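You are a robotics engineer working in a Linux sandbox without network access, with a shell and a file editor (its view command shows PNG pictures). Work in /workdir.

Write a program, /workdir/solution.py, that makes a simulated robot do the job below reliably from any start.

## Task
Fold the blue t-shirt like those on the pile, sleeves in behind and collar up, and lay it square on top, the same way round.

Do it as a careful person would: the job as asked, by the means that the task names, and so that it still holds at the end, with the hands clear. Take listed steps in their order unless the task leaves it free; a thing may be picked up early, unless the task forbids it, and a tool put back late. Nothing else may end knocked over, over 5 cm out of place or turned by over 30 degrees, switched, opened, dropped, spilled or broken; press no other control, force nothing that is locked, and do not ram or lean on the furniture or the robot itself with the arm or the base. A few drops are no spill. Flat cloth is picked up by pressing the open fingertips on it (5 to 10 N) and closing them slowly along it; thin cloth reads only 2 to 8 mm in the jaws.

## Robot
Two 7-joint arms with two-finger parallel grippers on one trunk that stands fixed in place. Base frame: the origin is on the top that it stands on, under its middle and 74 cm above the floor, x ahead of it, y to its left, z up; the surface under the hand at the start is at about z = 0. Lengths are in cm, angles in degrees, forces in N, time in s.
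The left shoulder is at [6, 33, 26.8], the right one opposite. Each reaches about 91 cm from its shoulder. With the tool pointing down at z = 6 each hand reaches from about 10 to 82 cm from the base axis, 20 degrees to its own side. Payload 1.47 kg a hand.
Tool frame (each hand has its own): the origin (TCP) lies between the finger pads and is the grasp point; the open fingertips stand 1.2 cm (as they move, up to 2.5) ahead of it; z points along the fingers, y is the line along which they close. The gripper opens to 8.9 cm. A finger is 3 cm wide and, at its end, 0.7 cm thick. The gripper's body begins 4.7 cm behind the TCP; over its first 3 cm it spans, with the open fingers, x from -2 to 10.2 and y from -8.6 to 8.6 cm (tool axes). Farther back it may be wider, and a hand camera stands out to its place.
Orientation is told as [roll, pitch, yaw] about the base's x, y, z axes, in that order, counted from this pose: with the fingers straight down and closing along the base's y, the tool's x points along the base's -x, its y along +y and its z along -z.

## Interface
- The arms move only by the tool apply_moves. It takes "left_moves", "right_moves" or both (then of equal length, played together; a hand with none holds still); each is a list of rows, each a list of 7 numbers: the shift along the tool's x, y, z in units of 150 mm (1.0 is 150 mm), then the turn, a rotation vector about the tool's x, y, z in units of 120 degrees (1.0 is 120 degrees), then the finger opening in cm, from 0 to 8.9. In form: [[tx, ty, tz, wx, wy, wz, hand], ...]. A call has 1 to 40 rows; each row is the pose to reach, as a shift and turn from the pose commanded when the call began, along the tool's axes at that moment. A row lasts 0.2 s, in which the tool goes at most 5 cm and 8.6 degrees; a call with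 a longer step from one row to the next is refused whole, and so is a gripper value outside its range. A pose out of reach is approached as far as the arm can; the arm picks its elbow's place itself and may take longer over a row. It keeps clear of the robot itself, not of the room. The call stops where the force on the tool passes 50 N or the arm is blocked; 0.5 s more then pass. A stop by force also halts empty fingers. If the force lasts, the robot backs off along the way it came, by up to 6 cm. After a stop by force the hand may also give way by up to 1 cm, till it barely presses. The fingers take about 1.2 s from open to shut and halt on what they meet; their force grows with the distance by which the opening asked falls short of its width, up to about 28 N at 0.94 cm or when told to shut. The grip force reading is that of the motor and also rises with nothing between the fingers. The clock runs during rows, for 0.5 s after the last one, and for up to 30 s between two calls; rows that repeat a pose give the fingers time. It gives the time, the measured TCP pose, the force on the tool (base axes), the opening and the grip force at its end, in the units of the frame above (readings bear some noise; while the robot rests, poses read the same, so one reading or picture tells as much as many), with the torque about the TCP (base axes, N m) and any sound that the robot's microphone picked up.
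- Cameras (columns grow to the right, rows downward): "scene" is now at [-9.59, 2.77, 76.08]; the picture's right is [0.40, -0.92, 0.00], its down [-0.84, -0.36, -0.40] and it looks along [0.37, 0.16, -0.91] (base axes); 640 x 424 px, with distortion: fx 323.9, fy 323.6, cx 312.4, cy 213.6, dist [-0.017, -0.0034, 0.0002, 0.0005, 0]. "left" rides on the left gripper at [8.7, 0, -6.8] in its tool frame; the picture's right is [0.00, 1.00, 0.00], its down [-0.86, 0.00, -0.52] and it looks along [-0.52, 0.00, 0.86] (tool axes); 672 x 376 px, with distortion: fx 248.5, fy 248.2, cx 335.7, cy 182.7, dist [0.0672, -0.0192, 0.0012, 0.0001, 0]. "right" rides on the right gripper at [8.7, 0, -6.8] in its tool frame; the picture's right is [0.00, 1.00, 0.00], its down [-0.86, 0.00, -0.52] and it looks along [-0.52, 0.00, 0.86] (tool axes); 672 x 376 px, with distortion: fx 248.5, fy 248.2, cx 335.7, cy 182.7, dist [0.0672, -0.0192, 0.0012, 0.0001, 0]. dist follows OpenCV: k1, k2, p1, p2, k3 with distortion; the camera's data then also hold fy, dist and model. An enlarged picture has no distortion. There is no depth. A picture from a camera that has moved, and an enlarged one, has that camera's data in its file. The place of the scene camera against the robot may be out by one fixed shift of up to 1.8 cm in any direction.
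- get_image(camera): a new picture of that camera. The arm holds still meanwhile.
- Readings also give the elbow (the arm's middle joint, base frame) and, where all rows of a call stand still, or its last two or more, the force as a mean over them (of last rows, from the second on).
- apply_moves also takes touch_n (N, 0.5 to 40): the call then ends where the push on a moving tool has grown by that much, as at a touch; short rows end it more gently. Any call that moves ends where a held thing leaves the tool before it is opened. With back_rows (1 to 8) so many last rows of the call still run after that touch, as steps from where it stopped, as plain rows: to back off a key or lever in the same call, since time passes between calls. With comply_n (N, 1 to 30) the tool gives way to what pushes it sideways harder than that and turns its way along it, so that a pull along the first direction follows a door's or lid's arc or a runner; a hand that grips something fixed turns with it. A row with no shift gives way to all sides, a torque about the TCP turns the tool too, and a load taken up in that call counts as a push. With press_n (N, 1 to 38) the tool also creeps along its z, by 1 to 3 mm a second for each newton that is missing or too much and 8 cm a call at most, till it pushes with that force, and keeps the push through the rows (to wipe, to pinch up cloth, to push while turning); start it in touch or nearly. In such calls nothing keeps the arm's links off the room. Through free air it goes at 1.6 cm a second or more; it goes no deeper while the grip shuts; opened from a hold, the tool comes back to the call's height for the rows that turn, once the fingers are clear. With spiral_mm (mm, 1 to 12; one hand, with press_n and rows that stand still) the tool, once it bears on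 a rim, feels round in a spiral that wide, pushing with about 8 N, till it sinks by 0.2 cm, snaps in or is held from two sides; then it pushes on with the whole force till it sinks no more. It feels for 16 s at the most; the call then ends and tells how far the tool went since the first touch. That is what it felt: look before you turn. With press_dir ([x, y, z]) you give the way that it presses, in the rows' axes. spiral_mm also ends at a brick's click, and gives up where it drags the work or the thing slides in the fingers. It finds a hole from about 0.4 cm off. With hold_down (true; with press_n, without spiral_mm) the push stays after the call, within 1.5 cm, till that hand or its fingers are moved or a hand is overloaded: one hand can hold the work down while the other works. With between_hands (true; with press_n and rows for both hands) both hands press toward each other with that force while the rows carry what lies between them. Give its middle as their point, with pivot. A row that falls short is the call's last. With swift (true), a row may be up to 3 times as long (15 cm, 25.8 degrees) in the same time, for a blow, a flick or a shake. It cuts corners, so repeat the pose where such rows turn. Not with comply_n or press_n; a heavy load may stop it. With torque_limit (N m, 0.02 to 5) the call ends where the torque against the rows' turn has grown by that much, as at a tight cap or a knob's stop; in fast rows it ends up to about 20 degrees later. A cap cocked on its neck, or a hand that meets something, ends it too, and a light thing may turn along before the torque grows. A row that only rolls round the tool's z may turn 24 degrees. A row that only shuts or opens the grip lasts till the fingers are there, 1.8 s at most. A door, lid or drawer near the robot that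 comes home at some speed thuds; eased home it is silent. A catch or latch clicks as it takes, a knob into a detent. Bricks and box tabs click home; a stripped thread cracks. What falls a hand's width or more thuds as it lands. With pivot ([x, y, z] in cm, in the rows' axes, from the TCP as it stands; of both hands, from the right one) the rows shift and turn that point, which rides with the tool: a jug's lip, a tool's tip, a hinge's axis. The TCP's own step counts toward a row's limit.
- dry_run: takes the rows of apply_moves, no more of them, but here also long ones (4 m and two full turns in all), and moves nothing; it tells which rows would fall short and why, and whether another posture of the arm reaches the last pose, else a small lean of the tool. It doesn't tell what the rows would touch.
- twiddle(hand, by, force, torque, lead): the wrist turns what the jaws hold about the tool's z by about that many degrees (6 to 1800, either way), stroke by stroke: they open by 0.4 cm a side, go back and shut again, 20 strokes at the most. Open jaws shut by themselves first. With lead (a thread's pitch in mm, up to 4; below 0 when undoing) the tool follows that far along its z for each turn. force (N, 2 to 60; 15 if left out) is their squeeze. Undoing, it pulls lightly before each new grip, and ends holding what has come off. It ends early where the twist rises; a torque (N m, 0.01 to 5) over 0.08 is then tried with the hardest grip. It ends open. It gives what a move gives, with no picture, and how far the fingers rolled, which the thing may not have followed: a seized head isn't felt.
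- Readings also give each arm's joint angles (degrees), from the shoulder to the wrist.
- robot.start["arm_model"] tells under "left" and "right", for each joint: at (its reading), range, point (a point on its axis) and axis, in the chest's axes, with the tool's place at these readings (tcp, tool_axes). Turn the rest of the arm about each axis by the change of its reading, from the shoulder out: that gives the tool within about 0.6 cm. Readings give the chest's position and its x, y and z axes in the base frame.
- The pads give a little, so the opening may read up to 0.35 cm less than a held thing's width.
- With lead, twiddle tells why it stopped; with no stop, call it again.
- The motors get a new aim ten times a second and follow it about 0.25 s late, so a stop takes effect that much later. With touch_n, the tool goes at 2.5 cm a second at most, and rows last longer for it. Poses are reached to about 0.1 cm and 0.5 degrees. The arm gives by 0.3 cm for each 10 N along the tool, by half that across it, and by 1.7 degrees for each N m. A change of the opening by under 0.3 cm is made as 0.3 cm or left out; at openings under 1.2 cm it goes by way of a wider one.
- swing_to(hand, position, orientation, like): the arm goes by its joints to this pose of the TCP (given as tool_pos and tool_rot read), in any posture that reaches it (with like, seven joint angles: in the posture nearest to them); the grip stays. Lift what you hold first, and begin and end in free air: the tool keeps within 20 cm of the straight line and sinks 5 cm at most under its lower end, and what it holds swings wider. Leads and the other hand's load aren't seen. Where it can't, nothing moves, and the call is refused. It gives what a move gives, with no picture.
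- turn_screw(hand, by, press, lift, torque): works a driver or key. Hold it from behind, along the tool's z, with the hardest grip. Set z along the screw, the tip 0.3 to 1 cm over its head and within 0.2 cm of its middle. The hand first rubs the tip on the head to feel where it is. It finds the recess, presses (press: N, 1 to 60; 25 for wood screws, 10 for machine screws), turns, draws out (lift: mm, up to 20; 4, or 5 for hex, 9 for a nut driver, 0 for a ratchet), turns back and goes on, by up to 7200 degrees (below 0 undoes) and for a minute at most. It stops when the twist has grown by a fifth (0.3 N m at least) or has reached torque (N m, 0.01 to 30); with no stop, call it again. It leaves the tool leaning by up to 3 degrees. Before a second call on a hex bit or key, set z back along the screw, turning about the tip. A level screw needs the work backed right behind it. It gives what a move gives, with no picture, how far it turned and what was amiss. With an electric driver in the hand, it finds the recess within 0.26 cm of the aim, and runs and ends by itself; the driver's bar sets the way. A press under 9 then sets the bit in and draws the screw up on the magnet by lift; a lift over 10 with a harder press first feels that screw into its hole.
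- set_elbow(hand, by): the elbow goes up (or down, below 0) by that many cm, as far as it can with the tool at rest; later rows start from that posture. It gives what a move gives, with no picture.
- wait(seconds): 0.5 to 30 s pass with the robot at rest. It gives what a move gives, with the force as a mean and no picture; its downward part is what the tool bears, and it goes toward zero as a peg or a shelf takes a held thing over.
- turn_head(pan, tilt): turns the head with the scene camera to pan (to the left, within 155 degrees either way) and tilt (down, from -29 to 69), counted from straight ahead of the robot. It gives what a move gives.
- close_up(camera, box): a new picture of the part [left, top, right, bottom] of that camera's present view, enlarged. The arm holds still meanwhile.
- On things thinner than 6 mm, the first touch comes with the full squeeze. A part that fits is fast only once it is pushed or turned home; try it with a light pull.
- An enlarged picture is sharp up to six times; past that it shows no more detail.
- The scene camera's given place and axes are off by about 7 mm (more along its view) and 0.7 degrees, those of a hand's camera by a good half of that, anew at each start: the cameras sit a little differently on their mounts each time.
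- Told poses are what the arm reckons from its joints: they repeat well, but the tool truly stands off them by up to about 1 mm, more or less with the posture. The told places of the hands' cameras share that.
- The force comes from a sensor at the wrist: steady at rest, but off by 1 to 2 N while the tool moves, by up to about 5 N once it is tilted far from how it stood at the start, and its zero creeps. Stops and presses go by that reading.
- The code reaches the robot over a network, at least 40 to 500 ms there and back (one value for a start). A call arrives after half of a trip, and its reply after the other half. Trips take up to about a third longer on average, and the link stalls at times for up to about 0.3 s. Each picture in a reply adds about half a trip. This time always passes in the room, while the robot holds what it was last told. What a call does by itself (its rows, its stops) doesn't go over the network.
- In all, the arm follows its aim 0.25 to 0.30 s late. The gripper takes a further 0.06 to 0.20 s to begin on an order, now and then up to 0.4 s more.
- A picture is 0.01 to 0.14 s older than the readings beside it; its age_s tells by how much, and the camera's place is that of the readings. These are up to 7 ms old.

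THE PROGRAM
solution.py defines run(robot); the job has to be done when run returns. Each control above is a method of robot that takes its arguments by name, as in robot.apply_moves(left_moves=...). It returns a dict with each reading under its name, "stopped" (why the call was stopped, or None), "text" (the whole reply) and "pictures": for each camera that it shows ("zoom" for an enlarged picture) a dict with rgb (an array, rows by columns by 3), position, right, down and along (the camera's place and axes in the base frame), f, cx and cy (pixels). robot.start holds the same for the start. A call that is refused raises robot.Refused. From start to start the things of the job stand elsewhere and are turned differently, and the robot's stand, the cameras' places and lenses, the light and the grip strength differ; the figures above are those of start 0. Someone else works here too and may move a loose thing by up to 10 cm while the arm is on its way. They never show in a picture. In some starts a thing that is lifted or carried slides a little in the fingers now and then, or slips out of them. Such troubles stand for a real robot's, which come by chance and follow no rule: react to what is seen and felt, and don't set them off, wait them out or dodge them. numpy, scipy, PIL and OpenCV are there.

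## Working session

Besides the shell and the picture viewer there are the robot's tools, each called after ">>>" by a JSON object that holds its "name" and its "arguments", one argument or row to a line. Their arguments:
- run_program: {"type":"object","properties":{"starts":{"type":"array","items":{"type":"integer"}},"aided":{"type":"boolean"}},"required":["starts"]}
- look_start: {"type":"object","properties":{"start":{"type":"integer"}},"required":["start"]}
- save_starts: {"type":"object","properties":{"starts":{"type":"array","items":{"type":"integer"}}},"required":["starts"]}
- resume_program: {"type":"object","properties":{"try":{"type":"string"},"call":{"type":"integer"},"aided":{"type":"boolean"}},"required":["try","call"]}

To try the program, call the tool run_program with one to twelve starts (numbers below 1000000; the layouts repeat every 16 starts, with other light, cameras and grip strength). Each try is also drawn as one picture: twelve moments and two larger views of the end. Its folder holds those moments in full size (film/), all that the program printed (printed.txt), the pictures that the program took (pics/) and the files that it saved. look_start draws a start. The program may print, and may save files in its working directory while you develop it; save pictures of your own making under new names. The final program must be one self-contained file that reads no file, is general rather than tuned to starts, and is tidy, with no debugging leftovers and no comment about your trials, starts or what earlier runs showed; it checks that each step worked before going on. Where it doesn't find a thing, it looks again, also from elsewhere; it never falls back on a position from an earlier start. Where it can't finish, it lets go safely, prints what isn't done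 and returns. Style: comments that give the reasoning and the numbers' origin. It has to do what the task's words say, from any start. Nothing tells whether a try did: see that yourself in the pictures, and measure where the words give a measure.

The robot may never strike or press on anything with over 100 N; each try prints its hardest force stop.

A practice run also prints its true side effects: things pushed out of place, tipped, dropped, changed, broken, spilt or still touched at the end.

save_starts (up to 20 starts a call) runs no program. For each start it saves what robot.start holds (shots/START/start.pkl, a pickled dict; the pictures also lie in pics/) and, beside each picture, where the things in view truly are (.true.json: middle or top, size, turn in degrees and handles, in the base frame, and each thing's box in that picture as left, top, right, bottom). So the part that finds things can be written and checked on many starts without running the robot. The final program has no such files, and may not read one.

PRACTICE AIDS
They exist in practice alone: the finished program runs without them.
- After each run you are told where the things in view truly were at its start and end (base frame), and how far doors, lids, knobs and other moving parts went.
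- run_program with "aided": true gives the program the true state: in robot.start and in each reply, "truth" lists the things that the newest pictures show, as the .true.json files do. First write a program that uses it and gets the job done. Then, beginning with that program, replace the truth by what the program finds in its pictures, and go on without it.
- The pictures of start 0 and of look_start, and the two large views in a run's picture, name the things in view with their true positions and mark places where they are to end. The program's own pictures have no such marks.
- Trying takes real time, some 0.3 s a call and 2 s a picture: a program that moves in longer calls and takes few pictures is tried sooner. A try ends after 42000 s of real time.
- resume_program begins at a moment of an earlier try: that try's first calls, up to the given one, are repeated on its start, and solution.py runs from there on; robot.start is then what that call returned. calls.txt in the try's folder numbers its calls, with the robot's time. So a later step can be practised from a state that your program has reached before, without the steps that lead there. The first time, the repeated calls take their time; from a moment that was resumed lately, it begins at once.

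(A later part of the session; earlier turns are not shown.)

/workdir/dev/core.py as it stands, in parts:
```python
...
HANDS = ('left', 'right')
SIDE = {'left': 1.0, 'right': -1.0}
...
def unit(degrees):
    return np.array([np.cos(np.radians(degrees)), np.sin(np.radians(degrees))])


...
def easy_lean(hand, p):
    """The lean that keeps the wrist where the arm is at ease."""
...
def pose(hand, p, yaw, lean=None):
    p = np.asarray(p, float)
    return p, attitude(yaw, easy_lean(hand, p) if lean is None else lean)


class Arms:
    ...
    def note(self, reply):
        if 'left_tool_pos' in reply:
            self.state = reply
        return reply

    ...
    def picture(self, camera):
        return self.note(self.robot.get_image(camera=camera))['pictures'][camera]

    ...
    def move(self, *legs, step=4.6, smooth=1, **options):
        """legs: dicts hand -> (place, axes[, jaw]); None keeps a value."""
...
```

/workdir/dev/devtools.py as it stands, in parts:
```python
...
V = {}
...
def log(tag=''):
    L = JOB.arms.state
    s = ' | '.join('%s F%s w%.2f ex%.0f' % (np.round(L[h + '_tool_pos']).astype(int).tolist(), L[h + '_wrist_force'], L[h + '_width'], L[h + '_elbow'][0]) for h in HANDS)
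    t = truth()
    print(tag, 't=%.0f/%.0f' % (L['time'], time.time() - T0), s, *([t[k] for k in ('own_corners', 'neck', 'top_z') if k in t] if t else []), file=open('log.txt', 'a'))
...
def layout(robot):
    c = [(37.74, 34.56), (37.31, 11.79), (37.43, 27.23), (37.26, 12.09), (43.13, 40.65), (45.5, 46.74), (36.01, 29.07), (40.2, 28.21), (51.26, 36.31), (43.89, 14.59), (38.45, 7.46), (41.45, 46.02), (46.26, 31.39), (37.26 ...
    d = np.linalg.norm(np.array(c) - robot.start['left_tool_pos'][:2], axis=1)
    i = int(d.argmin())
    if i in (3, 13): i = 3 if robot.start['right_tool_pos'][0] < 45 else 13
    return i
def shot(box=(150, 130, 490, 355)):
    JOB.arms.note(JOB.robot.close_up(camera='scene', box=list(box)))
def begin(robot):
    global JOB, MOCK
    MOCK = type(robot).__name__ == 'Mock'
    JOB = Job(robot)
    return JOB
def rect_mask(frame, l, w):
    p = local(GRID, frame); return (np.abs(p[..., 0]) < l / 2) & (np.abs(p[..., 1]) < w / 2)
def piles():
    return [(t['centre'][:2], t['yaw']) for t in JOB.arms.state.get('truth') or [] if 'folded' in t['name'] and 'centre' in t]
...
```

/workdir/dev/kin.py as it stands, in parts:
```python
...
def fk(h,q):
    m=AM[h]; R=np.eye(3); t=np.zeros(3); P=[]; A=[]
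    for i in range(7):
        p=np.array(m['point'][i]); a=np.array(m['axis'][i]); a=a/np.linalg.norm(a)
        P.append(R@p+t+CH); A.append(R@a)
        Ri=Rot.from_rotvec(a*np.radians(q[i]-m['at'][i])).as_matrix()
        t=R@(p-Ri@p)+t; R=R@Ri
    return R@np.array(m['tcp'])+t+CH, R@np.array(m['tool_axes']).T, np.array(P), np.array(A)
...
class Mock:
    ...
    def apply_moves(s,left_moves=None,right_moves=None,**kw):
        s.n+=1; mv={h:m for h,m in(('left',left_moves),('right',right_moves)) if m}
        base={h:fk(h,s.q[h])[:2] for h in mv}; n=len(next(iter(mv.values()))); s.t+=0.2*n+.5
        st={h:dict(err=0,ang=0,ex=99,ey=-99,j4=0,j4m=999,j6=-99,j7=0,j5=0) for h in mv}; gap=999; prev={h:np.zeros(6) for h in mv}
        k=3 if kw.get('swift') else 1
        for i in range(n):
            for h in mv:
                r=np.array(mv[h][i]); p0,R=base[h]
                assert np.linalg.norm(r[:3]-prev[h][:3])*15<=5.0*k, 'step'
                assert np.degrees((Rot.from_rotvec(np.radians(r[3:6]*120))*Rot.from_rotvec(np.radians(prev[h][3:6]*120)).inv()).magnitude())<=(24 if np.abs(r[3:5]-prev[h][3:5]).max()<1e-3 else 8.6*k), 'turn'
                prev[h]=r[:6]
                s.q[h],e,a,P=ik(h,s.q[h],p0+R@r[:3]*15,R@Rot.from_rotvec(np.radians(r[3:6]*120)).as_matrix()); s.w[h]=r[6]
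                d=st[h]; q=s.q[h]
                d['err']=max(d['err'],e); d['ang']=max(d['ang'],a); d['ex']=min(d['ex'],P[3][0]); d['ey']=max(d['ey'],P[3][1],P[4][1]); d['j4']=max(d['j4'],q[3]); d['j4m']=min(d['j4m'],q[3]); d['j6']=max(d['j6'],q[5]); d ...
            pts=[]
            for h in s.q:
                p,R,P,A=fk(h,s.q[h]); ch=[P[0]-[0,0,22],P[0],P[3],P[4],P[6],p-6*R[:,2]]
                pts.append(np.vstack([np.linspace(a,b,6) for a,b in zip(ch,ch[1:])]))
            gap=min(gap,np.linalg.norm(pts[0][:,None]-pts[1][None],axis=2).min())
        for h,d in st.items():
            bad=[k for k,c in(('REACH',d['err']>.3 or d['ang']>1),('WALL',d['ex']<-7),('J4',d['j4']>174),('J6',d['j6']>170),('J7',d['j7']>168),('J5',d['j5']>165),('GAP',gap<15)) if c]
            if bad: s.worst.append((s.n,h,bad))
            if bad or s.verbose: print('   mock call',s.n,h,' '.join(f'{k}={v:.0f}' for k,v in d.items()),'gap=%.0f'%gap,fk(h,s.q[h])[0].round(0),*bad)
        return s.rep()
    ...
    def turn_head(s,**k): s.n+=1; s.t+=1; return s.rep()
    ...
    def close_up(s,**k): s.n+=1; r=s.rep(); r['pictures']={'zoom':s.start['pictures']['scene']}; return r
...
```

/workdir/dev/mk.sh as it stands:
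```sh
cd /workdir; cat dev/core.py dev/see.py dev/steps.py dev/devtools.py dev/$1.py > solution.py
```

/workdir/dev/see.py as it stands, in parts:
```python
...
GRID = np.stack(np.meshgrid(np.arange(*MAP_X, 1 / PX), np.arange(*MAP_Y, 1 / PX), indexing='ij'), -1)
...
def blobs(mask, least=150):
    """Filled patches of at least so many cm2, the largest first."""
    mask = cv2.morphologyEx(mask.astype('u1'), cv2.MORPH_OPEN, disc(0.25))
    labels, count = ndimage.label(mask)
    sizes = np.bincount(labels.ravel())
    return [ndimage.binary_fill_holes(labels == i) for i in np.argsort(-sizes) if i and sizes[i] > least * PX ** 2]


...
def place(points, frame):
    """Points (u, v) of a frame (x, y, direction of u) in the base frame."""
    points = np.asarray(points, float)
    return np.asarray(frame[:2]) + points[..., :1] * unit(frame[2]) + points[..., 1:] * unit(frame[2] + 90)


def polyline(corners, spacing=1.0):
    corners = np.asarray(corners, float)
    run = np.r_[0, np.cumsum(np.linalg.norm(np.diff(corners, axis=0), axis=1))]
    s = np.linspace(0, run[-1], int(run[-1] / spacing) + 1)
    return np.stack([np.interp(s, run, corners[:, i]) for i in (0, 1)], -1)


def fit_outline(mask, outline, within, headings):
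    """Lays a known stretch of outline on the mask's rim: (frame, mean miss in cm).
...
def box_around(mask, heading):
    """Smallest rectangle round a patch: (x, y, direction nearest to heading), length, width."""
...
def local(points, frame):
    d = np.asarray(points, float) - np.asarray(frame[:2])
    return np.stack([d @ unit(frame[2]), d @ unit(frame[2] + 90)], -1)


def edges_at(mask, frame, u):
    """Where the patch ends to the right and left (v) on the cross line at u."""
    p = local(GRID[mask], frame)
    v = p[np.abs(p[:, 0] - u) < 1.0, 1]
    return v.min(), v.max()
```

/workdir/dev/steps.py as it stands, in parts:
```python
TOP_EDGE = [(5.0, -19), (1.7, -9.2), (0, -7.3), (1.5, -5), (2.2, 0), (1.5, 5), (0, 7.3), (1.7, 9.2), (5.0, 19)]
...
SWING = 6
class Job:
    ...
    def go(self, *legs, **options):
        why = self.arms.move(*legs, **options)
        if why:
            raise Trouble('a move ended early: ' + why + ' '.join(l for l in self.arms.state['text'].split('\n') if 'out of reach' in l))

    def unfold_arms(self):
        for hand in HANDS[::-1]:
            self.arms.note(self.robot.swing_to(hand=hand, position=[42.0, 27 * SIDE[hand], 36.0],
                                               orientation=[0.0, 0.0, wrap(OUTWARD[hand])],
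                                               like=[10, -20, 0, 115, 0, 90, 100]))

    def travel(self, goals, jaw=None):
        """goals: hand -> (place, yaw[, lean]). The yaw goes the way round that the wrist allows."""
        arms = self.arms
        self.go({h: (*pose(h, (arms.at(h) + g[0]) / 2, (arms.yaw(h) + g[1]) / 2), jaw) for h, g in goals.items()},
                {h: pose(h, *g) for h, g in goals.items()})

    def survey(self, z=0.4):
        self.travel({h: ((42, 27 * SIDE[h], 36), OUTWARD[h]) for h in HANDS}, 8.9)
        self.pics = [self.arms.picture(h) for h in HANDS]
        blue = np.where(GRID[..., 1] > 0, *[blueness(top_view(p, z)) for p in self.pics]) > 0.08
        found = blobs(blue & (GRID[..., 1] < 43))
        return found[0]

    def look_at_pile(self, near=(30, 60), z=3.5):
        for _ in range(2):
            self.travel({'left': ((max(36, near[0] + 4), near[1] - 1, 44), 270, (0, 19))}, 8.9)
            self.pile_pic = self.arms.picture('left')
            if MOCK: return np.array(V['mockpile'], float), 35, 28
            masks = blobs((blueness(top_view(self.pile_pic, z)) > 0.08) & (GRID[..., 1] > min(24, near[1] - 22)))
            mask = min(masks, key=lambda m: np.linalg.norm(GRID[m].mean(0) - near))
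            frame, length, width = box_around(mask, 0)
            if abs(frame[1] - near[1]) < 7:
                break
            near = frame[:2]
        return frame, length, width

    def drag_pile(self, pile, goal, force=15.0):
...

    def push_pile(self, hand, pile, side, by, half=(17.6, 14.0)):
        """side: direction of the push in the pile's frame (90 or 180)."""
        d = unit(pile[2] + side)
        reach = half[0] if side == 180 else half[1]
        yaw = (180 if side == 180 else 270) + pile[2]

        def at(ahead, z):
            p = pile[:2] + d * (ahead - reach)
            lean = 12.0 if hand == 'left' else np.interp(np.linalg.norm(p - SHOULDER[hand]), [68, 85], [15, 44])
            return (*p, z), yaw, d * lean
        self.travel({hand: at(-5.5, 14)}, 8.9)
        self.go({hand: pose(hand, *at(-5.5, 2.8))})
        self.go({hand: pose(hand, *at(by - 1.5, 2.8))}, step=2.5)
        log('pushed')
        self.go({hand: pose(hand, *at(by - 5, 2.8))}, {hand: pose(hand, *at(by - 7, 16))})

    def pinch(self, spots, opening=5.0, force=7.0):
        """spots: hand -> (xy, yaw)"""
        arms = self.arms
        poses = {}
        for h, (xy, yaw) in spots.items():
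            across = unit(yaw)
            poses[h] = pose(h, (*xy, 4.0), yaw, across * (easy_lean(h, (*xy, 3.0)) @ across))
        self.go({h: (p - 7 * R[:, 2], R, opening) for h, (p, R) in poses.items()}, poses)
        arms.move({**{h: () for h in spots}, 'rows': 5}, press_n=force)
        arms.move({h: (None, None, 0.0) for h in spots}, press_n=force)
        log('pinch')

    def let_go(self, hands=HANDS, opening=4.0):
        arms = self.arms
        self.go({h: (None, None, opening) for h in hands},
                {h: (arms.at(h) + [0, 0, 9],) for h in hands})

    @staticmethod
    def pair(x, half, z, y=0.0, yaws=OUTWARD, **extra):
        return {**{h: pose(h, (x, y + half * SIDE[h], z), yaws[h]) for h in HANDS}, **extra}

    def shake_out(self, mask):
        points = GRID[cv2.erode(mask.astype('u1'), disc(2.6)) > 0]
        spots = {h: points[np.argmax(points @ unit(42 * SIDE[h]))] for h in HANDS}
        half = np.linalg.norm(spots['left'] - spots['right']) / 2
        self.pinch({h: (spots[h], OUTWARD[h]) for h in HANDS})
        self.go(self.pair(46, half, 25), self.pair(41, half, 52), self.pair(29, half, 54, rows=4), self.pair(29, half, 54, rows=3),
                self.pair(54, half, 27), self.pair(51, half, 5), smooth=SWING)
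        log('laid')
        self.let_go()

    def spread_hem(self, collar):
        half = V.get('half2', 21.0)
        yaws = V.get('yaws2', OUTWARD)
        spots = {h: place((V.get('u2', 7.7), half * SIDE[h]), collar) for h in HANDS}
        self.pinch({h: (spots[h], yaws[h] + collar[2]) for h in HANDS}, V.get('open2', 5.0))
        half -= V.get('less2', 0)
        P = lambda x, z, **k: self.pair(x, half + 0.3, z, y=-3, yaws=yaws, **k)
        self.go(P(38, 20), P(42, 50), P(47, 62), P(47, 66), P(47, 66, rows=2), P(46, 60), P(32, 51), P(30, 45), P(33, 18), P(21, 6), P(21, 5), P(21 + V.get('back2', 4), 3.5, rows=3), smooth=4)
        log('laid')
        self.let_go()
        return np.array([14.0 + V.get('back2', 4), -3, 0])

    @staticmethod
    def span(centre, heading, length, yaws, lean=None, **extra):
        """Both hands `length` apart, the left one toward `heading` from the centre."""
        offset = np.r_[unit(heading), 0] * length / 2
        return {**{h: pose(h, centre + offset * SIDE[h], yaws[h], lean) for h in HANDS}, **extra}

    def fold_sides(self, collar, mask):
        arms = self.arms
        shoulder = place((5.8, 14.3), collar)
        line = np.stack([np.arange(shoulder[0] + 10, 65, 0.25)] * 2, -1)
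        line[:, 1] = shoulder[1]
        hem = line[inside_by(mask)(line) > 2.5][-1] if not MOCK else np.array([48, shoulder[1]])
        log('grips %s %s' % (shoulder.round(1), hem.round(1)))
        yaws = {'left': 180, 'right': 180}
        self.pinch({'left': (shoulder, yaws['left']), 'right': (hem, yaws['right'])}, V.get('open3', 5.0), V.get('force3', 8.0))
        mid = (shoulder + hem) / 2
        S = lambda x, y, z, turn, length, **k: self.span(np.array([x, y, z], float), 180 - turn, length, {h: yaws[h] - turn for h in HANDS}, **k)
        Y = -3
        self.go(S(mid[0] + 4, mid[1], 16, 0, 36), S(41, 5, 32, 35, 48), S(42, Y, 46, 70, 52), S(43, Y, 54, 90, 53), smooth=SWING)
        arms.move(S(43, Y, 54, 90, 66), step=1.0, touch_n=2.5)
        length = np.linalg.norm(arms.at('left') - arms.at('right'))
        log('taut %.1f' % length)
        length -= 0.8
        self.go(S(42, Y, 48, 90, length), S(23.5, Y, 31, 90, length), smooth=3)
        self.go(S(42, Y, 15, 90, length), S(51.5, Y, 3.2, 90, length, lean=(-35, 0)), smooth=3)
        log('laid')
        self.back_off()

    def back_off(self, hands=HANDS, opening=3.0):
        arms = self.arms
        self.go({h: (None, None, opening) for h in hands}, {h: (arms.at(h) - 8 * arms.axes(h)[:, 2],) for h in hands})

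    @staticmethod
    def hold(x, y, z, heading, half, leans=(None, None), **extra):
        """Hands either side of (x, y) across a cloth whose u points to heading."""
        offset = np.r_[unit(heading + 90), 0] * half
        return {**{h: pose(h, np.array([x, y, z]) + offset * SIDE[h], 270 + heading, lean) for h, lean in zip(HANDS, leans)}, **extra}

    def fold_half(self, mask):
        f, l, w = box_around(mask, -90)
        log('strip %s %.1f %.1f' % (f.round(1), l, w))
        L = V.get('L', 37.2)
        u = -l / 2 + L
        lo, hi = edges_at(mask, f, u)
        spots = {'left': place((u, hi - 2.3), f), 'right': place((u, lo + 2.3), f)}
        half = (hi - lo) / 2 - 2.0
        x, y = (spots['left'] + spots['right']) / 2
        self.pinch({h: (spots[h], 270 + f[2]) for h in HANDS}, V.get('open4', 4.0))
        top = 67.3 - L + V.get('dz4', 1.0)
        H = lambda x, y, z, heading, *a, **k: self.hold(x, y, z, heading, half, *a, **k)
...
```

View /workdir/runs/014_start10/film.png

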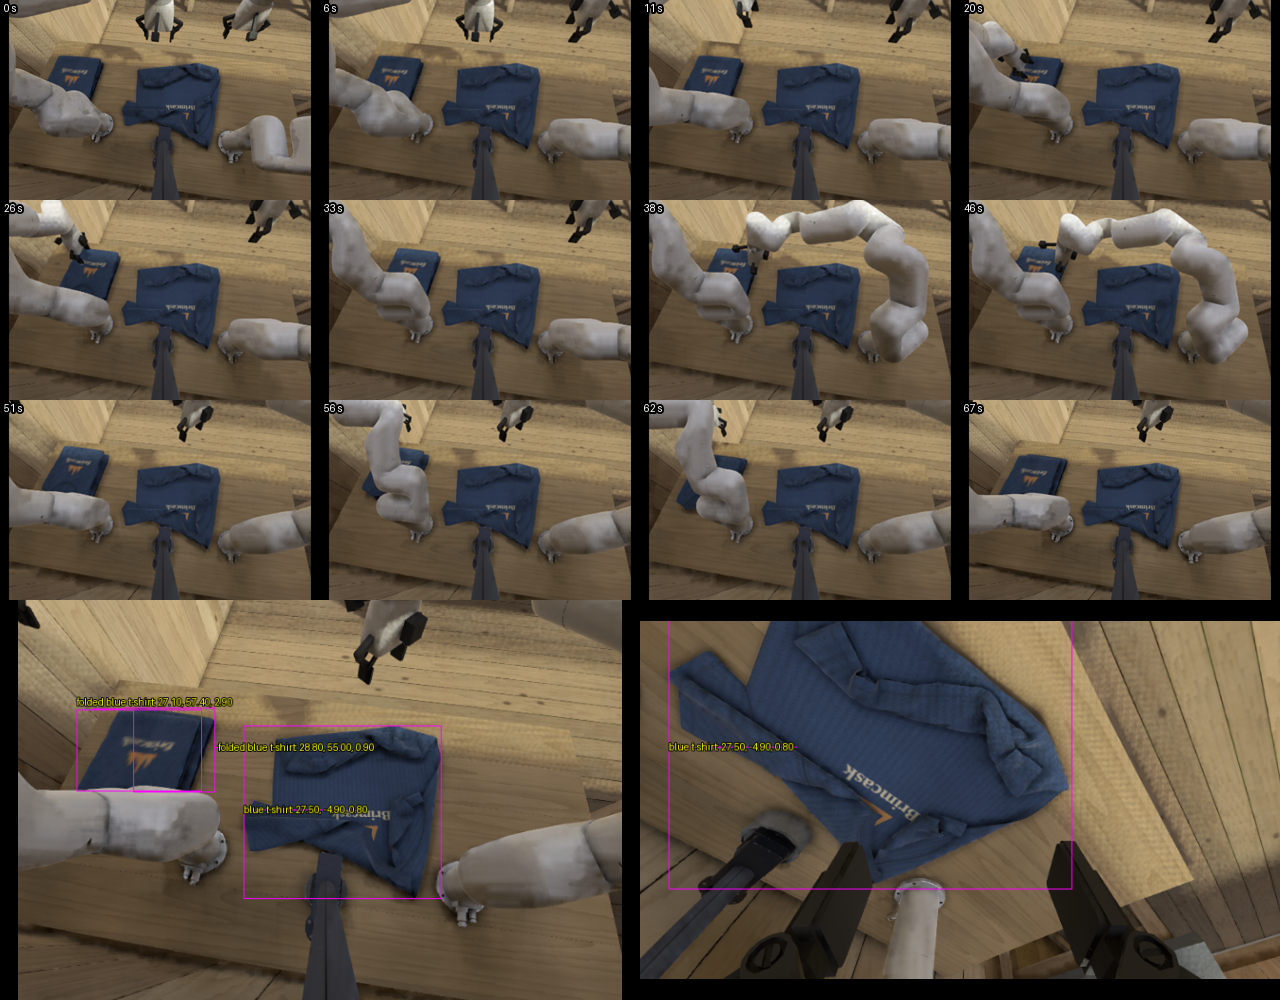

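```bash
cd /workdir
python3 - <<'E'
s=open('dev/steps.py').read()
a=s.index("    def push_pile(self"); b=s.index("    def pinch(self")
s=s[:a]+'''    def push_pile(self, pile, side, by, half=(18.2, 14.3)):
        """side: direction of the push in the pile's frame (90 or 180)."""
        d = unit(pile[2] + side)
        reach = half[0] if side == 180 else half[1]

        def at(ahead, z):
            return (*(pile[:2] + d * (ahead - reach - 1.5)), z), side + pile[2], d * 3.0
        self.travel({'left': at(-3.0, 12)}, 8.9)
        self.go({'left': pose('left', *at(-3.0, 1.9))})
        self.go({'left': pose('left', *at(by, 1.9))}, step=2.0)
        log('pushed')
        self.arms.move({'left': pose('left', *at(by - 2.5, 1.9))})
        self.go({'left': pose('left', *at(by - 3, 13))})

'''+s[b:]
a=s.index("    @staticmethod\n    def hold(")
s=s[:a]+'''    @staticmethod
    def hold(centre, heading, half, yaw=270, leans=(None, None), **extra):
        """Hands either side of centre across a cloth whose u points to heading."""
        offset = np.r_[unit(heading + 90), 0] * half
        return {**{h: pose(h, centre + offset * SIDE[h], yaw + heading, lean) for h, lean in zip(HANDS, leans)}, **extra}

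    def fold_half(self, mask):
        f, l, w = box_around(mask, -90)
        log('strip %s %.1f %.1f' % (f.round(1), l, w))
        L = V.get('L', 36.3)
        u = -l / 2 + L
        lo, hi = edges_at(mask, f, u)
        spots = {'left': place((u, hi - 2.3), f), 'right': place((u, lo + 2.3), f)}
        half = (hi - lo) / 2 - 2.0
        v = (hi + lo) / 2
        self.pinch({h: (spots[h], 270 + f[2]) for h in HANDS}, V.get('open4', 4.0))
        hang = 67.3 - L + 3.0
        top = hang - V.get('excess', 3.0)
        back, ahead = V.get('back4', 24), V.get('ahead4', 16)

        def H(du, z, **k):
            centre = np.r_[place((u + du, v), f), z]
            return self.hold(centre, f[2], half, leans=(None, (0, np.interp(-du, [0, 12, 24], [0, 25, 40]))), **k)
        self.go(H(-back / 2, 16), H(-back, top - V.get('rise4', 0)), smooth=2)
        log('top'); self.arms.picture('scene')
        fast = V.get('fast4', 4.6)
        end = -back + ahead + top - 3.5 + V.get('drag4', 1)
        self.go(H(-back + ahead * 0.4, top, step=fast), H(-back + ahead, top, step=fast), H(end - 9, 12.5, step=fast), H(end, 4.0), smooth=2, **({'swift': True} if fast > 5 else {}))
        log('laid')
        self.back_off()

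    def carry(self, mask, pile):
        arms = self.arms
        f, l, w = box_around(mask, -90)
        log('packet %s %.1f %.1f' % (f.round(1), l, w))
        ug, inset, yaw, opening = V.get('u5', 9.5), V.get('in5', 2.2), V.get('yaw5', 270), V.get('open5', 4.5)
        u = -l / 2 + ug
        lo, hi = edges_at(mask, f, u)
        spots = {'left': place((u, hi - inset), f), 'right': place((u, lo + inset), f)}
        half = (hi - lo) / 2 - inset + V.get('taut5', 0.3)
        v = (hi + lo) / 2
        self.travel({'left': ((*spots['left'], 16), yaw + f[2]), 'right': ((*spots['right'], 16), yaw + f[2])})
        self.pinch({h: (spots[h], yaw + f[2]) for h in HANDS}, opening, 8.0)
        hang = l - ug + 2.5
        pitch = V.get('pitch5', 0)

        def peel(du, z):
            return self.hold(np.r_[place((u + du, v), f), z], f[2], half, yaw)

        def over(u, z, pitch=0, **k):
            centre = place((u, 0), pile)
            side = unit(pile[2] + 90)
            leans = [easy_lean(h, (*(centre + side * half * SIDE[h]), z)) - unit(pile[2]) * pitch for h in HANDS]
            return self.hold(np.r_[centre, z], pile[2], half, yaw, leans, **k)
        self.go(peel(10, 14), peel(22, hang - 1), peel(22, hang + 5), self.hold(np.array([41, 2, hang + 7]), -40, half, yaw),
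                self.hold(np.array([48, 24, hang + 8]), pile[2] - 5, half, yaw), over(l / 2, 4 + hang + 3), smooth=SWING)
        log('over'); self.arms.picture('scene')
        end = -l / 2 + ug + V.get('shift5', 0)
        back = V.get('back5', 0)
        self.go(over(l / 2, 4 + hang), over(end + 9 - back / 2, 17.5, pitch * 0.6), over(end - back, 9.5, pitch), over(end, 8.2, pitch * 0.5, rows=2), smooth=3)
        log('laid'); self.arms.picture('scene')
        if V.get('iron5'):
            self.go(over(end, 8.2))
            arms.move({'left': (), 'right': (), 'rows': 4}, press_n=3.0)
            arms.move({h: (None, None, opening) for h in HANDS}, press_n=3.0)
            log('ironed')
        self.back_off(opening=opening)
'''
open('dev/steps.py','w').write(s)
E
cat > dev/x6.py <<'E'
def run(robot):
    job = begin(robot); n = layout(robot)
    V.update({'yaws2': {'left': 180, 'right': 180}, 'half2': 20, 'u2': 7.5, 'less2': 1.2, 'back2': 2, 'open2': 4.5})
    B = {'yaw5': 180, 'in5': 1.5, 'open5': 5.0, 'taut5': 0}; C = {'yaw5': 180, 'in5': 3.0, 'open5': 4.5, 'taut5': 0}
    V.update({0: {'excess': 3, 'ahead4': 16},
              1: {'excess': 3, 'ahead4': 16, 'fast4': 10, **B, 'pitch5': 25},
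              2: {'excess': 1.5, 'ahead4': 14, 'rise4': 3, 'fast4': 10, 'pitch5': 25, 'iron5': 1},
              3: {'excess': 5, 'ahead4': 22, **C, 'back5': 2, 'iron5': 1},
              4: {'excess': 0, 'ahead4': 14, 'rise4': 4, 'fast4': 12, **B, 'back5': 1.5},
              5: {'excess': 2, 'ahead4': 14, 'rise4': 2, **C, 'pitch5': 25},
              8: {'excess': 5, 'ahead4': 22, 'fast4': 10, 'back5': 2},
              14: {'excess': 8, 'ahead4': 26, 'fast4': 8, 'back4': 22, **B, 'iron5': 1}}.get(n, {}))
    V['mockpile'] = {0: [26.3, 74.7, -16], 1: [19, 57.6, -8], 8: [22.3, 58.4, 18], 14: [27.2, 70.3, 22]}.get(n, [36.6, 67.6, -10])
    job.arms.note(robot.turn_head(pan=0, tilt=52))
    job.unfold_arms()
    job.shake_out(job.survey(1.2))
    mask = job.survey()
    collar, miss = fit_outline(mask, polyline(TOP_EDGE), (8, 0), range(-30, 31, 5))
    log('collar %s %.2f' % (collar.round(1), miss))
    if MOCK: collar = np.array([28, 0, 0])
    guess = job.spread_hem(collar)
    mask = job.survey(); shot((150, 150, 490, 375))
    collar, miss = fit_outline(mask, polyline(TOP_EDGE), (8, 0), range(-30, 31, 5))
    log('collar %s %.2f' % (collar.round(1), miss))
    if MOCK or miss > 0.3 or np.linalg.norm(collar[:2] - guess[:2]) > 4.5: collar = guess
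    job.fold_sides(collar, mask)
    mask = job.survey(0.8); shot((150, 150, 490, 375))
    job.fold_half(mask if not MOCK else rect_mask((38, -3, -90), 68, 27.5))
    job.travel({'right': ((42, -27, 36), 90)})
    home, l, w = job.look_at_pile(); note('home', home.round(1), round(l, 1), round(w, 1), piles())
    goal = np.array([36 + 0.08 * abs(home[2]), 43 - 0.25 * home[2], home[2]])
    job.drag_pile(home, goal, 12)
    if MOCK: V['mockpile'] = goal
    pile, l, w = job.look_at_pile(goal[:2]); note('goal', goal.round(1), 'got', pile.round(1), round(l, 1), round(w, 1), piles())
    mask = job.survey(1.0, pile); shot((150, 150, 490, 375))
    job.arms.note(robot.turn_head(pan=35, tilt=55))
    job.carry(mask if not MOCK else rect_mask((38, -12, -90), 36.5, 28), pile)
    job.travel({'right': ((42, -10, 32), 180)})
    p, l, w = job.look_at_pile(goal[:2], 5.0); log('placed'); note('placed', p.round(1), round(l, 1), round(w, 1), piles())
    job.arms.note(robot.close_up(camera='left', box=[130, 0, 540, 300]))
    p = pile; d = local(home[:2], p)
    for side, by in ((90, d[1]), (180, -d[0])):
        if by < 1: continue
        job.push_pile(p, side, by)
        p = np.r_[p[:2] + unit(p[2] + side) * by, p[2]]
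    if MOCK: V['mockpile'] = home
    q, l, w = job.look_at_pile(home[:2], 5.0); note('end', q.round(1), round(l, 1), round(w, 1), piles()); log('end')
    job.arms.note(robot.close_up(camera='left', box=[130, 0, 540, 300]))
E
python3 - <<'E'
s=open('/workdir/dev/steps.py').read()
s=s.replace("def survey(self, z=0.4):","def survey(self, z=0.4, pile=None):")
s=s.replace("        found = blobs(blue & (GRID[..., 1] < 43))","        found = blobs(blue & (GRID[..., 1] < 43) & (True if pile is None else local(GRID, pile)[..., 1] < -19))")
s=s.replace("(GRID[..., 1] > min(24, near[1] - 22))","(GRID[..., 1] > min(24, near[1] - 26))")
open('/workdir/dev/steps.py','w').write(s)
E
sh dev/mk.sh x6; for s in 0 1 2 3 4 5 8 14 ; do echo "== $s"; python3 dev/kin.py $s 2>&1 | tail -12; done
```

```text
== 0
   mock call 42 right err=0 ang=0 ex=-4 ey=-2 j4=179 j4m=127 j6=60 j7=48 j5=34 gap=20 [ 27. -26.   4.] J4
   mock call 43 right err=0 ang=0 ex=-10 ey=-29 j4=179 j4m=174 j6=55 j7=25 j5=9 gap=19 [ 26. -26.  12.] WALL J4
   mock call 44 right err=0 ang=0 ex=-9 ey=-27 j4=168 j4m=117 j6=85 j7=98 j5=5 gap=12 [ 42. -27.  36.] WALL GAP
   mock call 62 left err=0 ang=0 ex=9 ey=50 j4=104 j4m=72 j6=90 j7=75 j5=9 gap=13 [58. 53. 36.] GAP
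   mock call 62 right err=0 ang=0 ex=-2 ey=12 j4=153 j4m=66 j6=107 j7=55 j5=4 gap=13 [51. 31. 36.] GAP
sim time 161.99999999999991
== 1
   mock call 42 right err=0 ang=0 ex=-4 ey=-2 j4=179 j4m=127 j6=59 j7=47 j5=34 gap=20 [ 26. -26.   4.] J4
   mock call 43 right err=0 ang=0 ex=-10 ey=-29 j4=179 j4m=174 j6=55 j7=24 j5=9 gap=19 [ 26. -26.  12.] WALL J4
   mock call 44 right err=0 ang=0 ex=-9 ey=-27 j4=168 j4m=117 j6=85 j7=98 j5=5 gap=12 [ 42. -27.  36.] WALL GAP
   mock call 62 left err=0 ang=0 ex=8 ey=51 j4=102 j4m=72 j6=89 j7=46 j5=7 gap=13 [56. 55. 36.] GAP
   mock call 62 right err=0 ang=0 ex=-2 ey=12 j4=153 j4m=66 j6=108 j7=146 j5=7 gap=13 [53. 30. 36.] GAP
sim time 162.79999999999998
== 2
   mock call 42 right err=0 ang=0 ex=-4 ey=-3 j4=179 j4m=128 j6=57 j7=47 j5=32 gap=20 [ 26. -25.   4.] J4
   mock call 43 right err=0 ang=0 ex=-10 ey=-29 j4=179 j4m=173 j6=54 j7=25 j5=8 gap=19 [ 26. -25.  12.] WALL J4
   mock call 44 right err=0 ang=0 ex=-9 ey=-27 j4=168 j4m=117 j6=85 j7=98 j5=5 gap=12 [ 42. -27.  36.] WALL GAP
   mock call 62 left err=0 ang=0 ex=8 ey=51 j4=104 j4m=72 j6=90 j7=76 j5=11 gap=13 [57. 54. 36.] GAP
   mock call 62 right err=0 ang=0 ex=-2 ey=12 j4=153 j4m=66 j6=107 j7=55 j5=4 gap=13 [53. 31. 36.] GAP
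sim time 160.69999999999996
== 3
   mock call 42 right err=0 ang=0 ex=-7 ey=-2 j4=180 j4m=130 j6=69 j7=49 j5=36 gap=19 [ 27. -30.   4.] REACH J4
   mock call 43 right err=0 ang=0 ex=-13 ey=-32 j4=180 j4m=174 j6=57 j7=19 j5=17 gap=19 [ 27. -30.  12.] WALL J4
   mock call 44 right err=0 ang=0 ex=-11 ey=-28 j4=169 j4m=117 j6=85 j7=98 j5=10 gap=11 [ 42. -27.  36.] WALL GAP
   mock call 62 left err=0 ang=0 ex=8 ey=50 j4=105 j4m=72 j6=89 j7=44 j5=8 gap=12 [57. 53. 36.] GAP
   mock call 62 right err=0 ang=0 ex=-3 ey=13 j4=152 j4m=64 j6=105 j7=145 j5=7 gap=12 [53. 32. 36.] GAP
sim time 165.69999999999996
== 4
   mock call 42 right err=0 ang=0 ex=-5 ey=-3 j4=180 j4m=127 j6=60 j7=48 j5=32 gap=20 [ 26. -27.   4.] J4
   mock call 43 right err=0 ang=0 ex=-11 ey=-30 j4=180 j4m=174 j6=55 j7=23 j5=10 gap=19 [ 26. -27.  12.] WALL J4
   mock call 44 right err=0 ang=0 ex=-10 ey=-28 j4=168 j4m=117 j6=85 j7=98 j5=6 gap=11 [ 42. -27.  36.] WALL GAP
   mock call 62 left err=0 ang=0 ex=9 ey=51 j4=102 j4m=72 j6=90 j7=45 j5=8 gap=14 [57. 54. 36.] GAP
   mock call 62 right err=0 ang=0 ex=-2 ey=12 j4=153 j4m=66 j6=108 j7=146 j5=7 gap=14 [53. 30. 36.] GAP
sim time 162.19999999999996
== 5
   mock call 42 right err=0 ang=0 ex=-3 ey=-2 j4=179 j4m=128 j6=57 j7=47 j5=35 gap=20 [ 26. -25.   4.] J4
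   mock call 43 right err=0 ang=0 ex=-10 ey=-28 j4=179 j4m=173 j6=54 j7=26 j5=7 gap=19 [ 26. -25.  12.] WALL J4
   mock call 44 right err=0 ang=0 ex=-9 ey=-27 j4=168 j4m=117 j6=85 j7=98 j5=4 gap=12 [ 42. -27.  36.] WALL GAP
   mock call 62 left err=0 ang=0 ex=8 ey=50 j4=105 j4m=72 j6=89 j7=44 j5=8 gap=12 [57. 53. 36.] GAP
   mock call 62 right err=0 ang=0 ex=-2 ey=13 j4=152 j4m=64 j6=105 j7=145 j5=6 gap=12 [53. 32. 36.] GAP
sim time 162.99999999999994
== 8
   mock call 42 right err=0 ang=0 ex=-7 ey=-2 j4=180 j4m=130 j6=68 j7=49 j5=36 gap=19 [ 27. -30.   4.] REACH J4
   mock call 43 right err=0 ang=0 ex=-13 ey=-32 j4=180 j4m=174 j6=57 j7=18 j5=16 gap=19 [ 27. -30.  12.] WALL J4
   mock call 44 right err=0 ang=0 ex=-11 ey=-28 j4=169 j4m=117 j6=85 j7=98 j5=9 gap=11 [ 42. -27.  36.] WALL GAP
   mock call 62 left err=0 ang=0 ex=4 ey=52 j4=108 j4m=72 j6=86 j7=98 j5=7 gap=13 [51. 55. 36.] GAP
   mock call 62 right err=0 ang=0 ex=-2 ey=14 j4=153 j4m=56 j6=107 j7=56 j5=4 gap=13 [58. 33. 36.] GAP
sim time 159.39999999999995
== 14
   mock call 42 right err=1 ang=1 ex=-9 ey=-4 j4=180 j4m=134 j6=69 j7=46 j5=35 gap=19 [ 27. -33.   4.] REACH WALL J4
   mock call 43 right err=0 ang=0 ex=-14 ey=-35 j4=180 j4m=174 j6=58 j7=13 j5=22 gap=19 [ 27. -33.  12.] WALL J4
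   mock call 44 right err=0 ang=0 ex=-12 ey=-28 j4=169 j4m=117 j6=85 j7=98 j5=12 gap=11 [ 42. -27.  36.] WALL GAP
   mock call 62 left err=0 ang=0 ex=3 ey=52 j4=110 j4m=72 j6=86 j7=46 j5=6 gap=13 [50. 56. 36.] GAP
   mock call 62 right err=0 ang=0 ex=-3 ey=14 j4=153 j4m=54 j6=108 j7=146 j5=7 gap=13 [59. 33. 36.] GAP
sim time 160.99999999999991
```

```bash
cd /workdir && python3 - <<'E'
s=open('dev/steps.py').read()
s=s.replace("""            return self.hold(centre, f[2], half, leans=(None, (0, np.interp(-du, [0, 12, 24], [0, 25, 40]))), **k)""",
"""            lean = easy_lean('right', centre - [half, 0, 0]) + (0, np.interp(-du, [0, 12, 24], [0, 25, 40]))
            return self.hold(centre, f[2], half, leans=(None, lean), **k)""")
s=s.replace("""self.go(peel(10, 14), peel(22, hang - 1), peel(22, hang + 5), self.hold(np.array([41, 2, hang + 7]), -40, half, yaw),""",
"""self.go(peel(6, 14), peel(10, hang - 3), self.hold(np.array([39, -6, hang + 4]), -70, half, yaw), self.hold(np.array([42, 4, hang + 7]), -35, half, yaw),""")
open('dev/steps.py','w').write(s)
s=open('dev/x6.py').read()
s=s.replace("    job.travel({'right': ((42, -27, 36), 90)})\n","    job.travel({'right': ((42, -32, 32), 180), 'left': ((46, 20, 36), 270)}); shot((150, 150, 490, 375))\n")
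open('dev/x6.py','w').write(s)
s=open('dev/kin.py').read()
s=s.replace("gap=min(gap,np.linalg.norm(pts[0][:,None]-pts[1][None],axis=2).min())","g=np.linalg.norm(pts[0][:,None]-pts[1][None],axis=2).min()\n            if g<gap: gap=g; gat=fk('right',s.q['right'])[0].round()")
s=s.replace("'gap=%.0f'%gap,","'gap=%.0f'%gap,*([gat] if gap<15 else []),")
open('dev/kin.py','w').write(s)
E
sh dev/mk.sh x6; for s in 0 1 3 8 14 ; do echo "== $s"; python3 dev/kin.py $s 2>&1 | tail -12; done
```

```text
== 0
   mock call 43 left err=0 ang=0 ex=21 ey=14 j4=76 j4m=69 j6=45 j7=57 j5=8 gap=13 [ 29. -25.  12.] [ 48. -24.  12.] GAP
   mock call 43 right err=0 ang=0 ex=1 ey=-26 j4=165 j4m=156 j6=63 j7=23 j5=4 gap=13 [ 29. -25.  12.] [ 29. -25.  12.] GAP
   mock call 44 left err=0 ang=0 ex=6 ey=34 j4=108 j4m=83 j6=84 j7=110 j5=5 gap=14 [ 30. -26.  13.] [46. 20. 36.] GAP
   mock call 44 right err=0 ang=0 ex=-1 ey=-26 j4=154 j4m=124 j6=79 j7=21 j5=6 gap=14 [ 30. -26.  13.] [ 42. -32.  32.] GAP
sim time 159.99999999999991
== 1
   mock call 43 left err=0 ang=0 ex=22 ey=15 j4=76 j4m=69 j6=45 j7=58 j5=8 gap=13 [ 29. -25.  12.] [ 48. -24.  12.] GAP
   mock call 43 right err=0 ang=0 ex=1 ey=-26 j4=165 j4m=156 j6=63 j7=22 j5=4 gap=13 [ 29. -25.  12.] [ 29. -25.  12.] GAP
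   mock call 44 left err=0 ang=0 ex=6 ey=34 j4=108 j4m=83 j6=84 j7=110 j5=5 gap=14 [ 30. -26.  13.] [46. 20. 36.] GAP
   mock call 44 right err=0 ang=0 ex=-1 ey=-26 j4=154 j4m=124 j6=79 j7=21 j5=6 gap=14 [ 30. -26.  13.] [ 42. -32.  32.] GAP
sim time 160.79999999999998
== 3
   mock call 42 left err=0 ang=0 ex=10 ey=32 j4=110 j4m=65 j6=77 j7=59 j5=8 gap=15 [ 27. -28.   5.] [ 50. -30.   4.] GAP
   mock call 42 right err=0 ang=0 ex=-1 ey=-2 j4=165 j4m=130 j6=71 j7=49 j5=36 gap=15 [ 27. -28.   5.] [ 27. -30.   4.] GAP
   mock call 43 left err=0 ang=0 ex=21 ey=14 j4=77 j4m=65 j6=36 j7=59 j5=8 gap=12 [ 29. -30.  12.] [ 48. -28.  11.] GAP
   mock call 43 right err=0 ang=0 ex=1 ey=-30 j4=165 j4m=156 j6=64 j7=14 j5=6 gap=12 [ 29. -30.  12.] [ 29. -30.  12.] GAP
   mock call 44 left err=0 ang=0 ex=6 ey=34 j4=108 j4m=83 j6=84 j7=110 j5=6 gap=13 [ 30. -30.  13.] [46. 20. 36.] GAP
   mock call 44 right err=0 ang=0 ex=-2 ey=-30 j4=154 j4m=124 j6=79 j7=13 j5=6 gap=13 [ 30. -30.  13.] [ 42. -32.  32.] GAP
sim time 163.49999999999994
== 8
   mock call 42 left err=0 ang=0 ex=10 ey=32 j4=110 j4m=65 j6=77 j7=60 j5=9 gap=15 [ 26. -28.   5.] [ 50. -30.   4.] GAP
   mock call 42 right err=0 ang=0 ex=-1 ey=-2 j4=165 j4m=130 j6=71 j7=49 j5=36 gap=15 [ 26. -28.   5.] [ 27. -30.   4.] GAP
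   mock call 43 left err=0 ang=0 ex=21 ey=14 j4=77 j4m=65 j6=36 j7=60 j5=9 gap=12 [ 29. -30.  12.] [ 48. -28.  11.] GAP
   mock call 43 right err=0 ang=0 ex=1 ey=-30 j4=165 j4m=156 j6=65 j7=14 j5=6 gap=12 [ 29. -30.  12.] [ 29. -30.  12.] GAP
   mock call 44 left err=0 ang=0 ex=6 ey=34 j4=108 j4m=83 j6=84 j7=110 j5=6 gap=13 [ 30. -30.  13.] [46. 20. 36.] GAP
   mock call 44 right err=0 ang=0 ex=-2 ey=-30 j4=154 j4m=124 j6=79 j7=13 j5=6 gap=13 [ 30. -30.  13.] [ 42. -32.  32.] GAP
sim time 157.59999999999994
== 14
   mock call 42 left err=0 ang=0 ex=11 ey=31 j4=112 j4m=61 j6=76 j7=61 j5=9 gap=14 [ 26. -25.  11.] [ 50. -33.   4.] GAP
   mock call 42 right err=0 ang=0 ex=-1 ey=-4 j4=165 j4m=134 j6=76 j7=47 j5=35 gap=14 [ 26. -25.  11.] [ 27. -33.   4.] GAP
   mock call 43 left err=0 ang=0 ex=21 ey=13 j4=77 j4m=61 j6=30 j7=61 j5=9 gap=13 [ 29. -33.  12.] [ 48. -30.  11.] GAP
   mock call 43 right err=0 ang=0 ex=1 ey=-34 j4=165 j4m=155 j6=65 j7=7 j5=8 gap=13 [ 29. -33.  12.] [ 29. -33.  12.] GAP
   mock call 44 left err=0 ang=0 ex=6 ey=34 j4=108 j4m=83 j6=84 j7=110 j5=7 gap=14 [ 30. -33.  13.] [46. 20. 36.] GAP
   mock call 44 right err=0 ang=0 ex=-2 ey=-33 j4=154 j4m=124 j6=79 j7=7 j5=7 gap=14 [ 30. -33.  13.] [ 42. -32.  32.] GAP
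sim time 158.99999999999991
```

```bash
cd /workdir && python3 - <<'E'
s=open('dev/steps.py').read()
s=s.replace("lean = easy_lean('right', centre - [half, 0, 0]) + (0, np.interp(-du, [0, 12, 24], [0, 25, 40]))","lean = 0.6 * easy_lean('right', centre - [half, 0, 0]) + (0, np.interp(-du, [0, 12, 24, 28], [0, 25, 40, 44]))")
s=s.replace("""        log('laid')
        self.back_off()

    def carry(""","""        log('laid')
        arms = self.arms
        self.go({h: (None, None, 3.5) for h in HANDS}, {'left': (arms.at('left') + [2, 0, 8],), 'right': (arms.at('right') + [1, -1, 7],)})

    def carry(""")
open('dev/steps.py','w').write(s)
s=open('dev/x6.py').read()
s=s.replace("3: {'excess': 5, 'ahead4': 22,","3: {'excess': 5, 'ahead4': 21, 'back4': 27,")
s=s.replace("8: {'excess': 5, 'ahead4': 22,","8: {'excess': 5, 'ahead4': 21, 'back4': 27,")
s=s.replace("'ahead4': 26, 'fast4': 8, 'back4': 22","'ahead4': 25, 'fast4': 8, 'back4': 27")
s=s.replace("'right': ((42, -32, 32), 180)","'right': ((38, -42, 28), 180)")
open('dev/x6.py','w').write(s)
E
sh dev/mk.sh x6; for s in 0 1 3 8 14 ; do echo "== $s"; python3 dev/kin.py $s 2>&1 | tail -12; done
```

```text
== 0
sim time 159.99999999999991
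== 1
sim time 160.59999999999997
== 3
sim time 163.29999999999995
== 8
sim time 157.39999999999995
== 14
sim time 158.5999999999999
```

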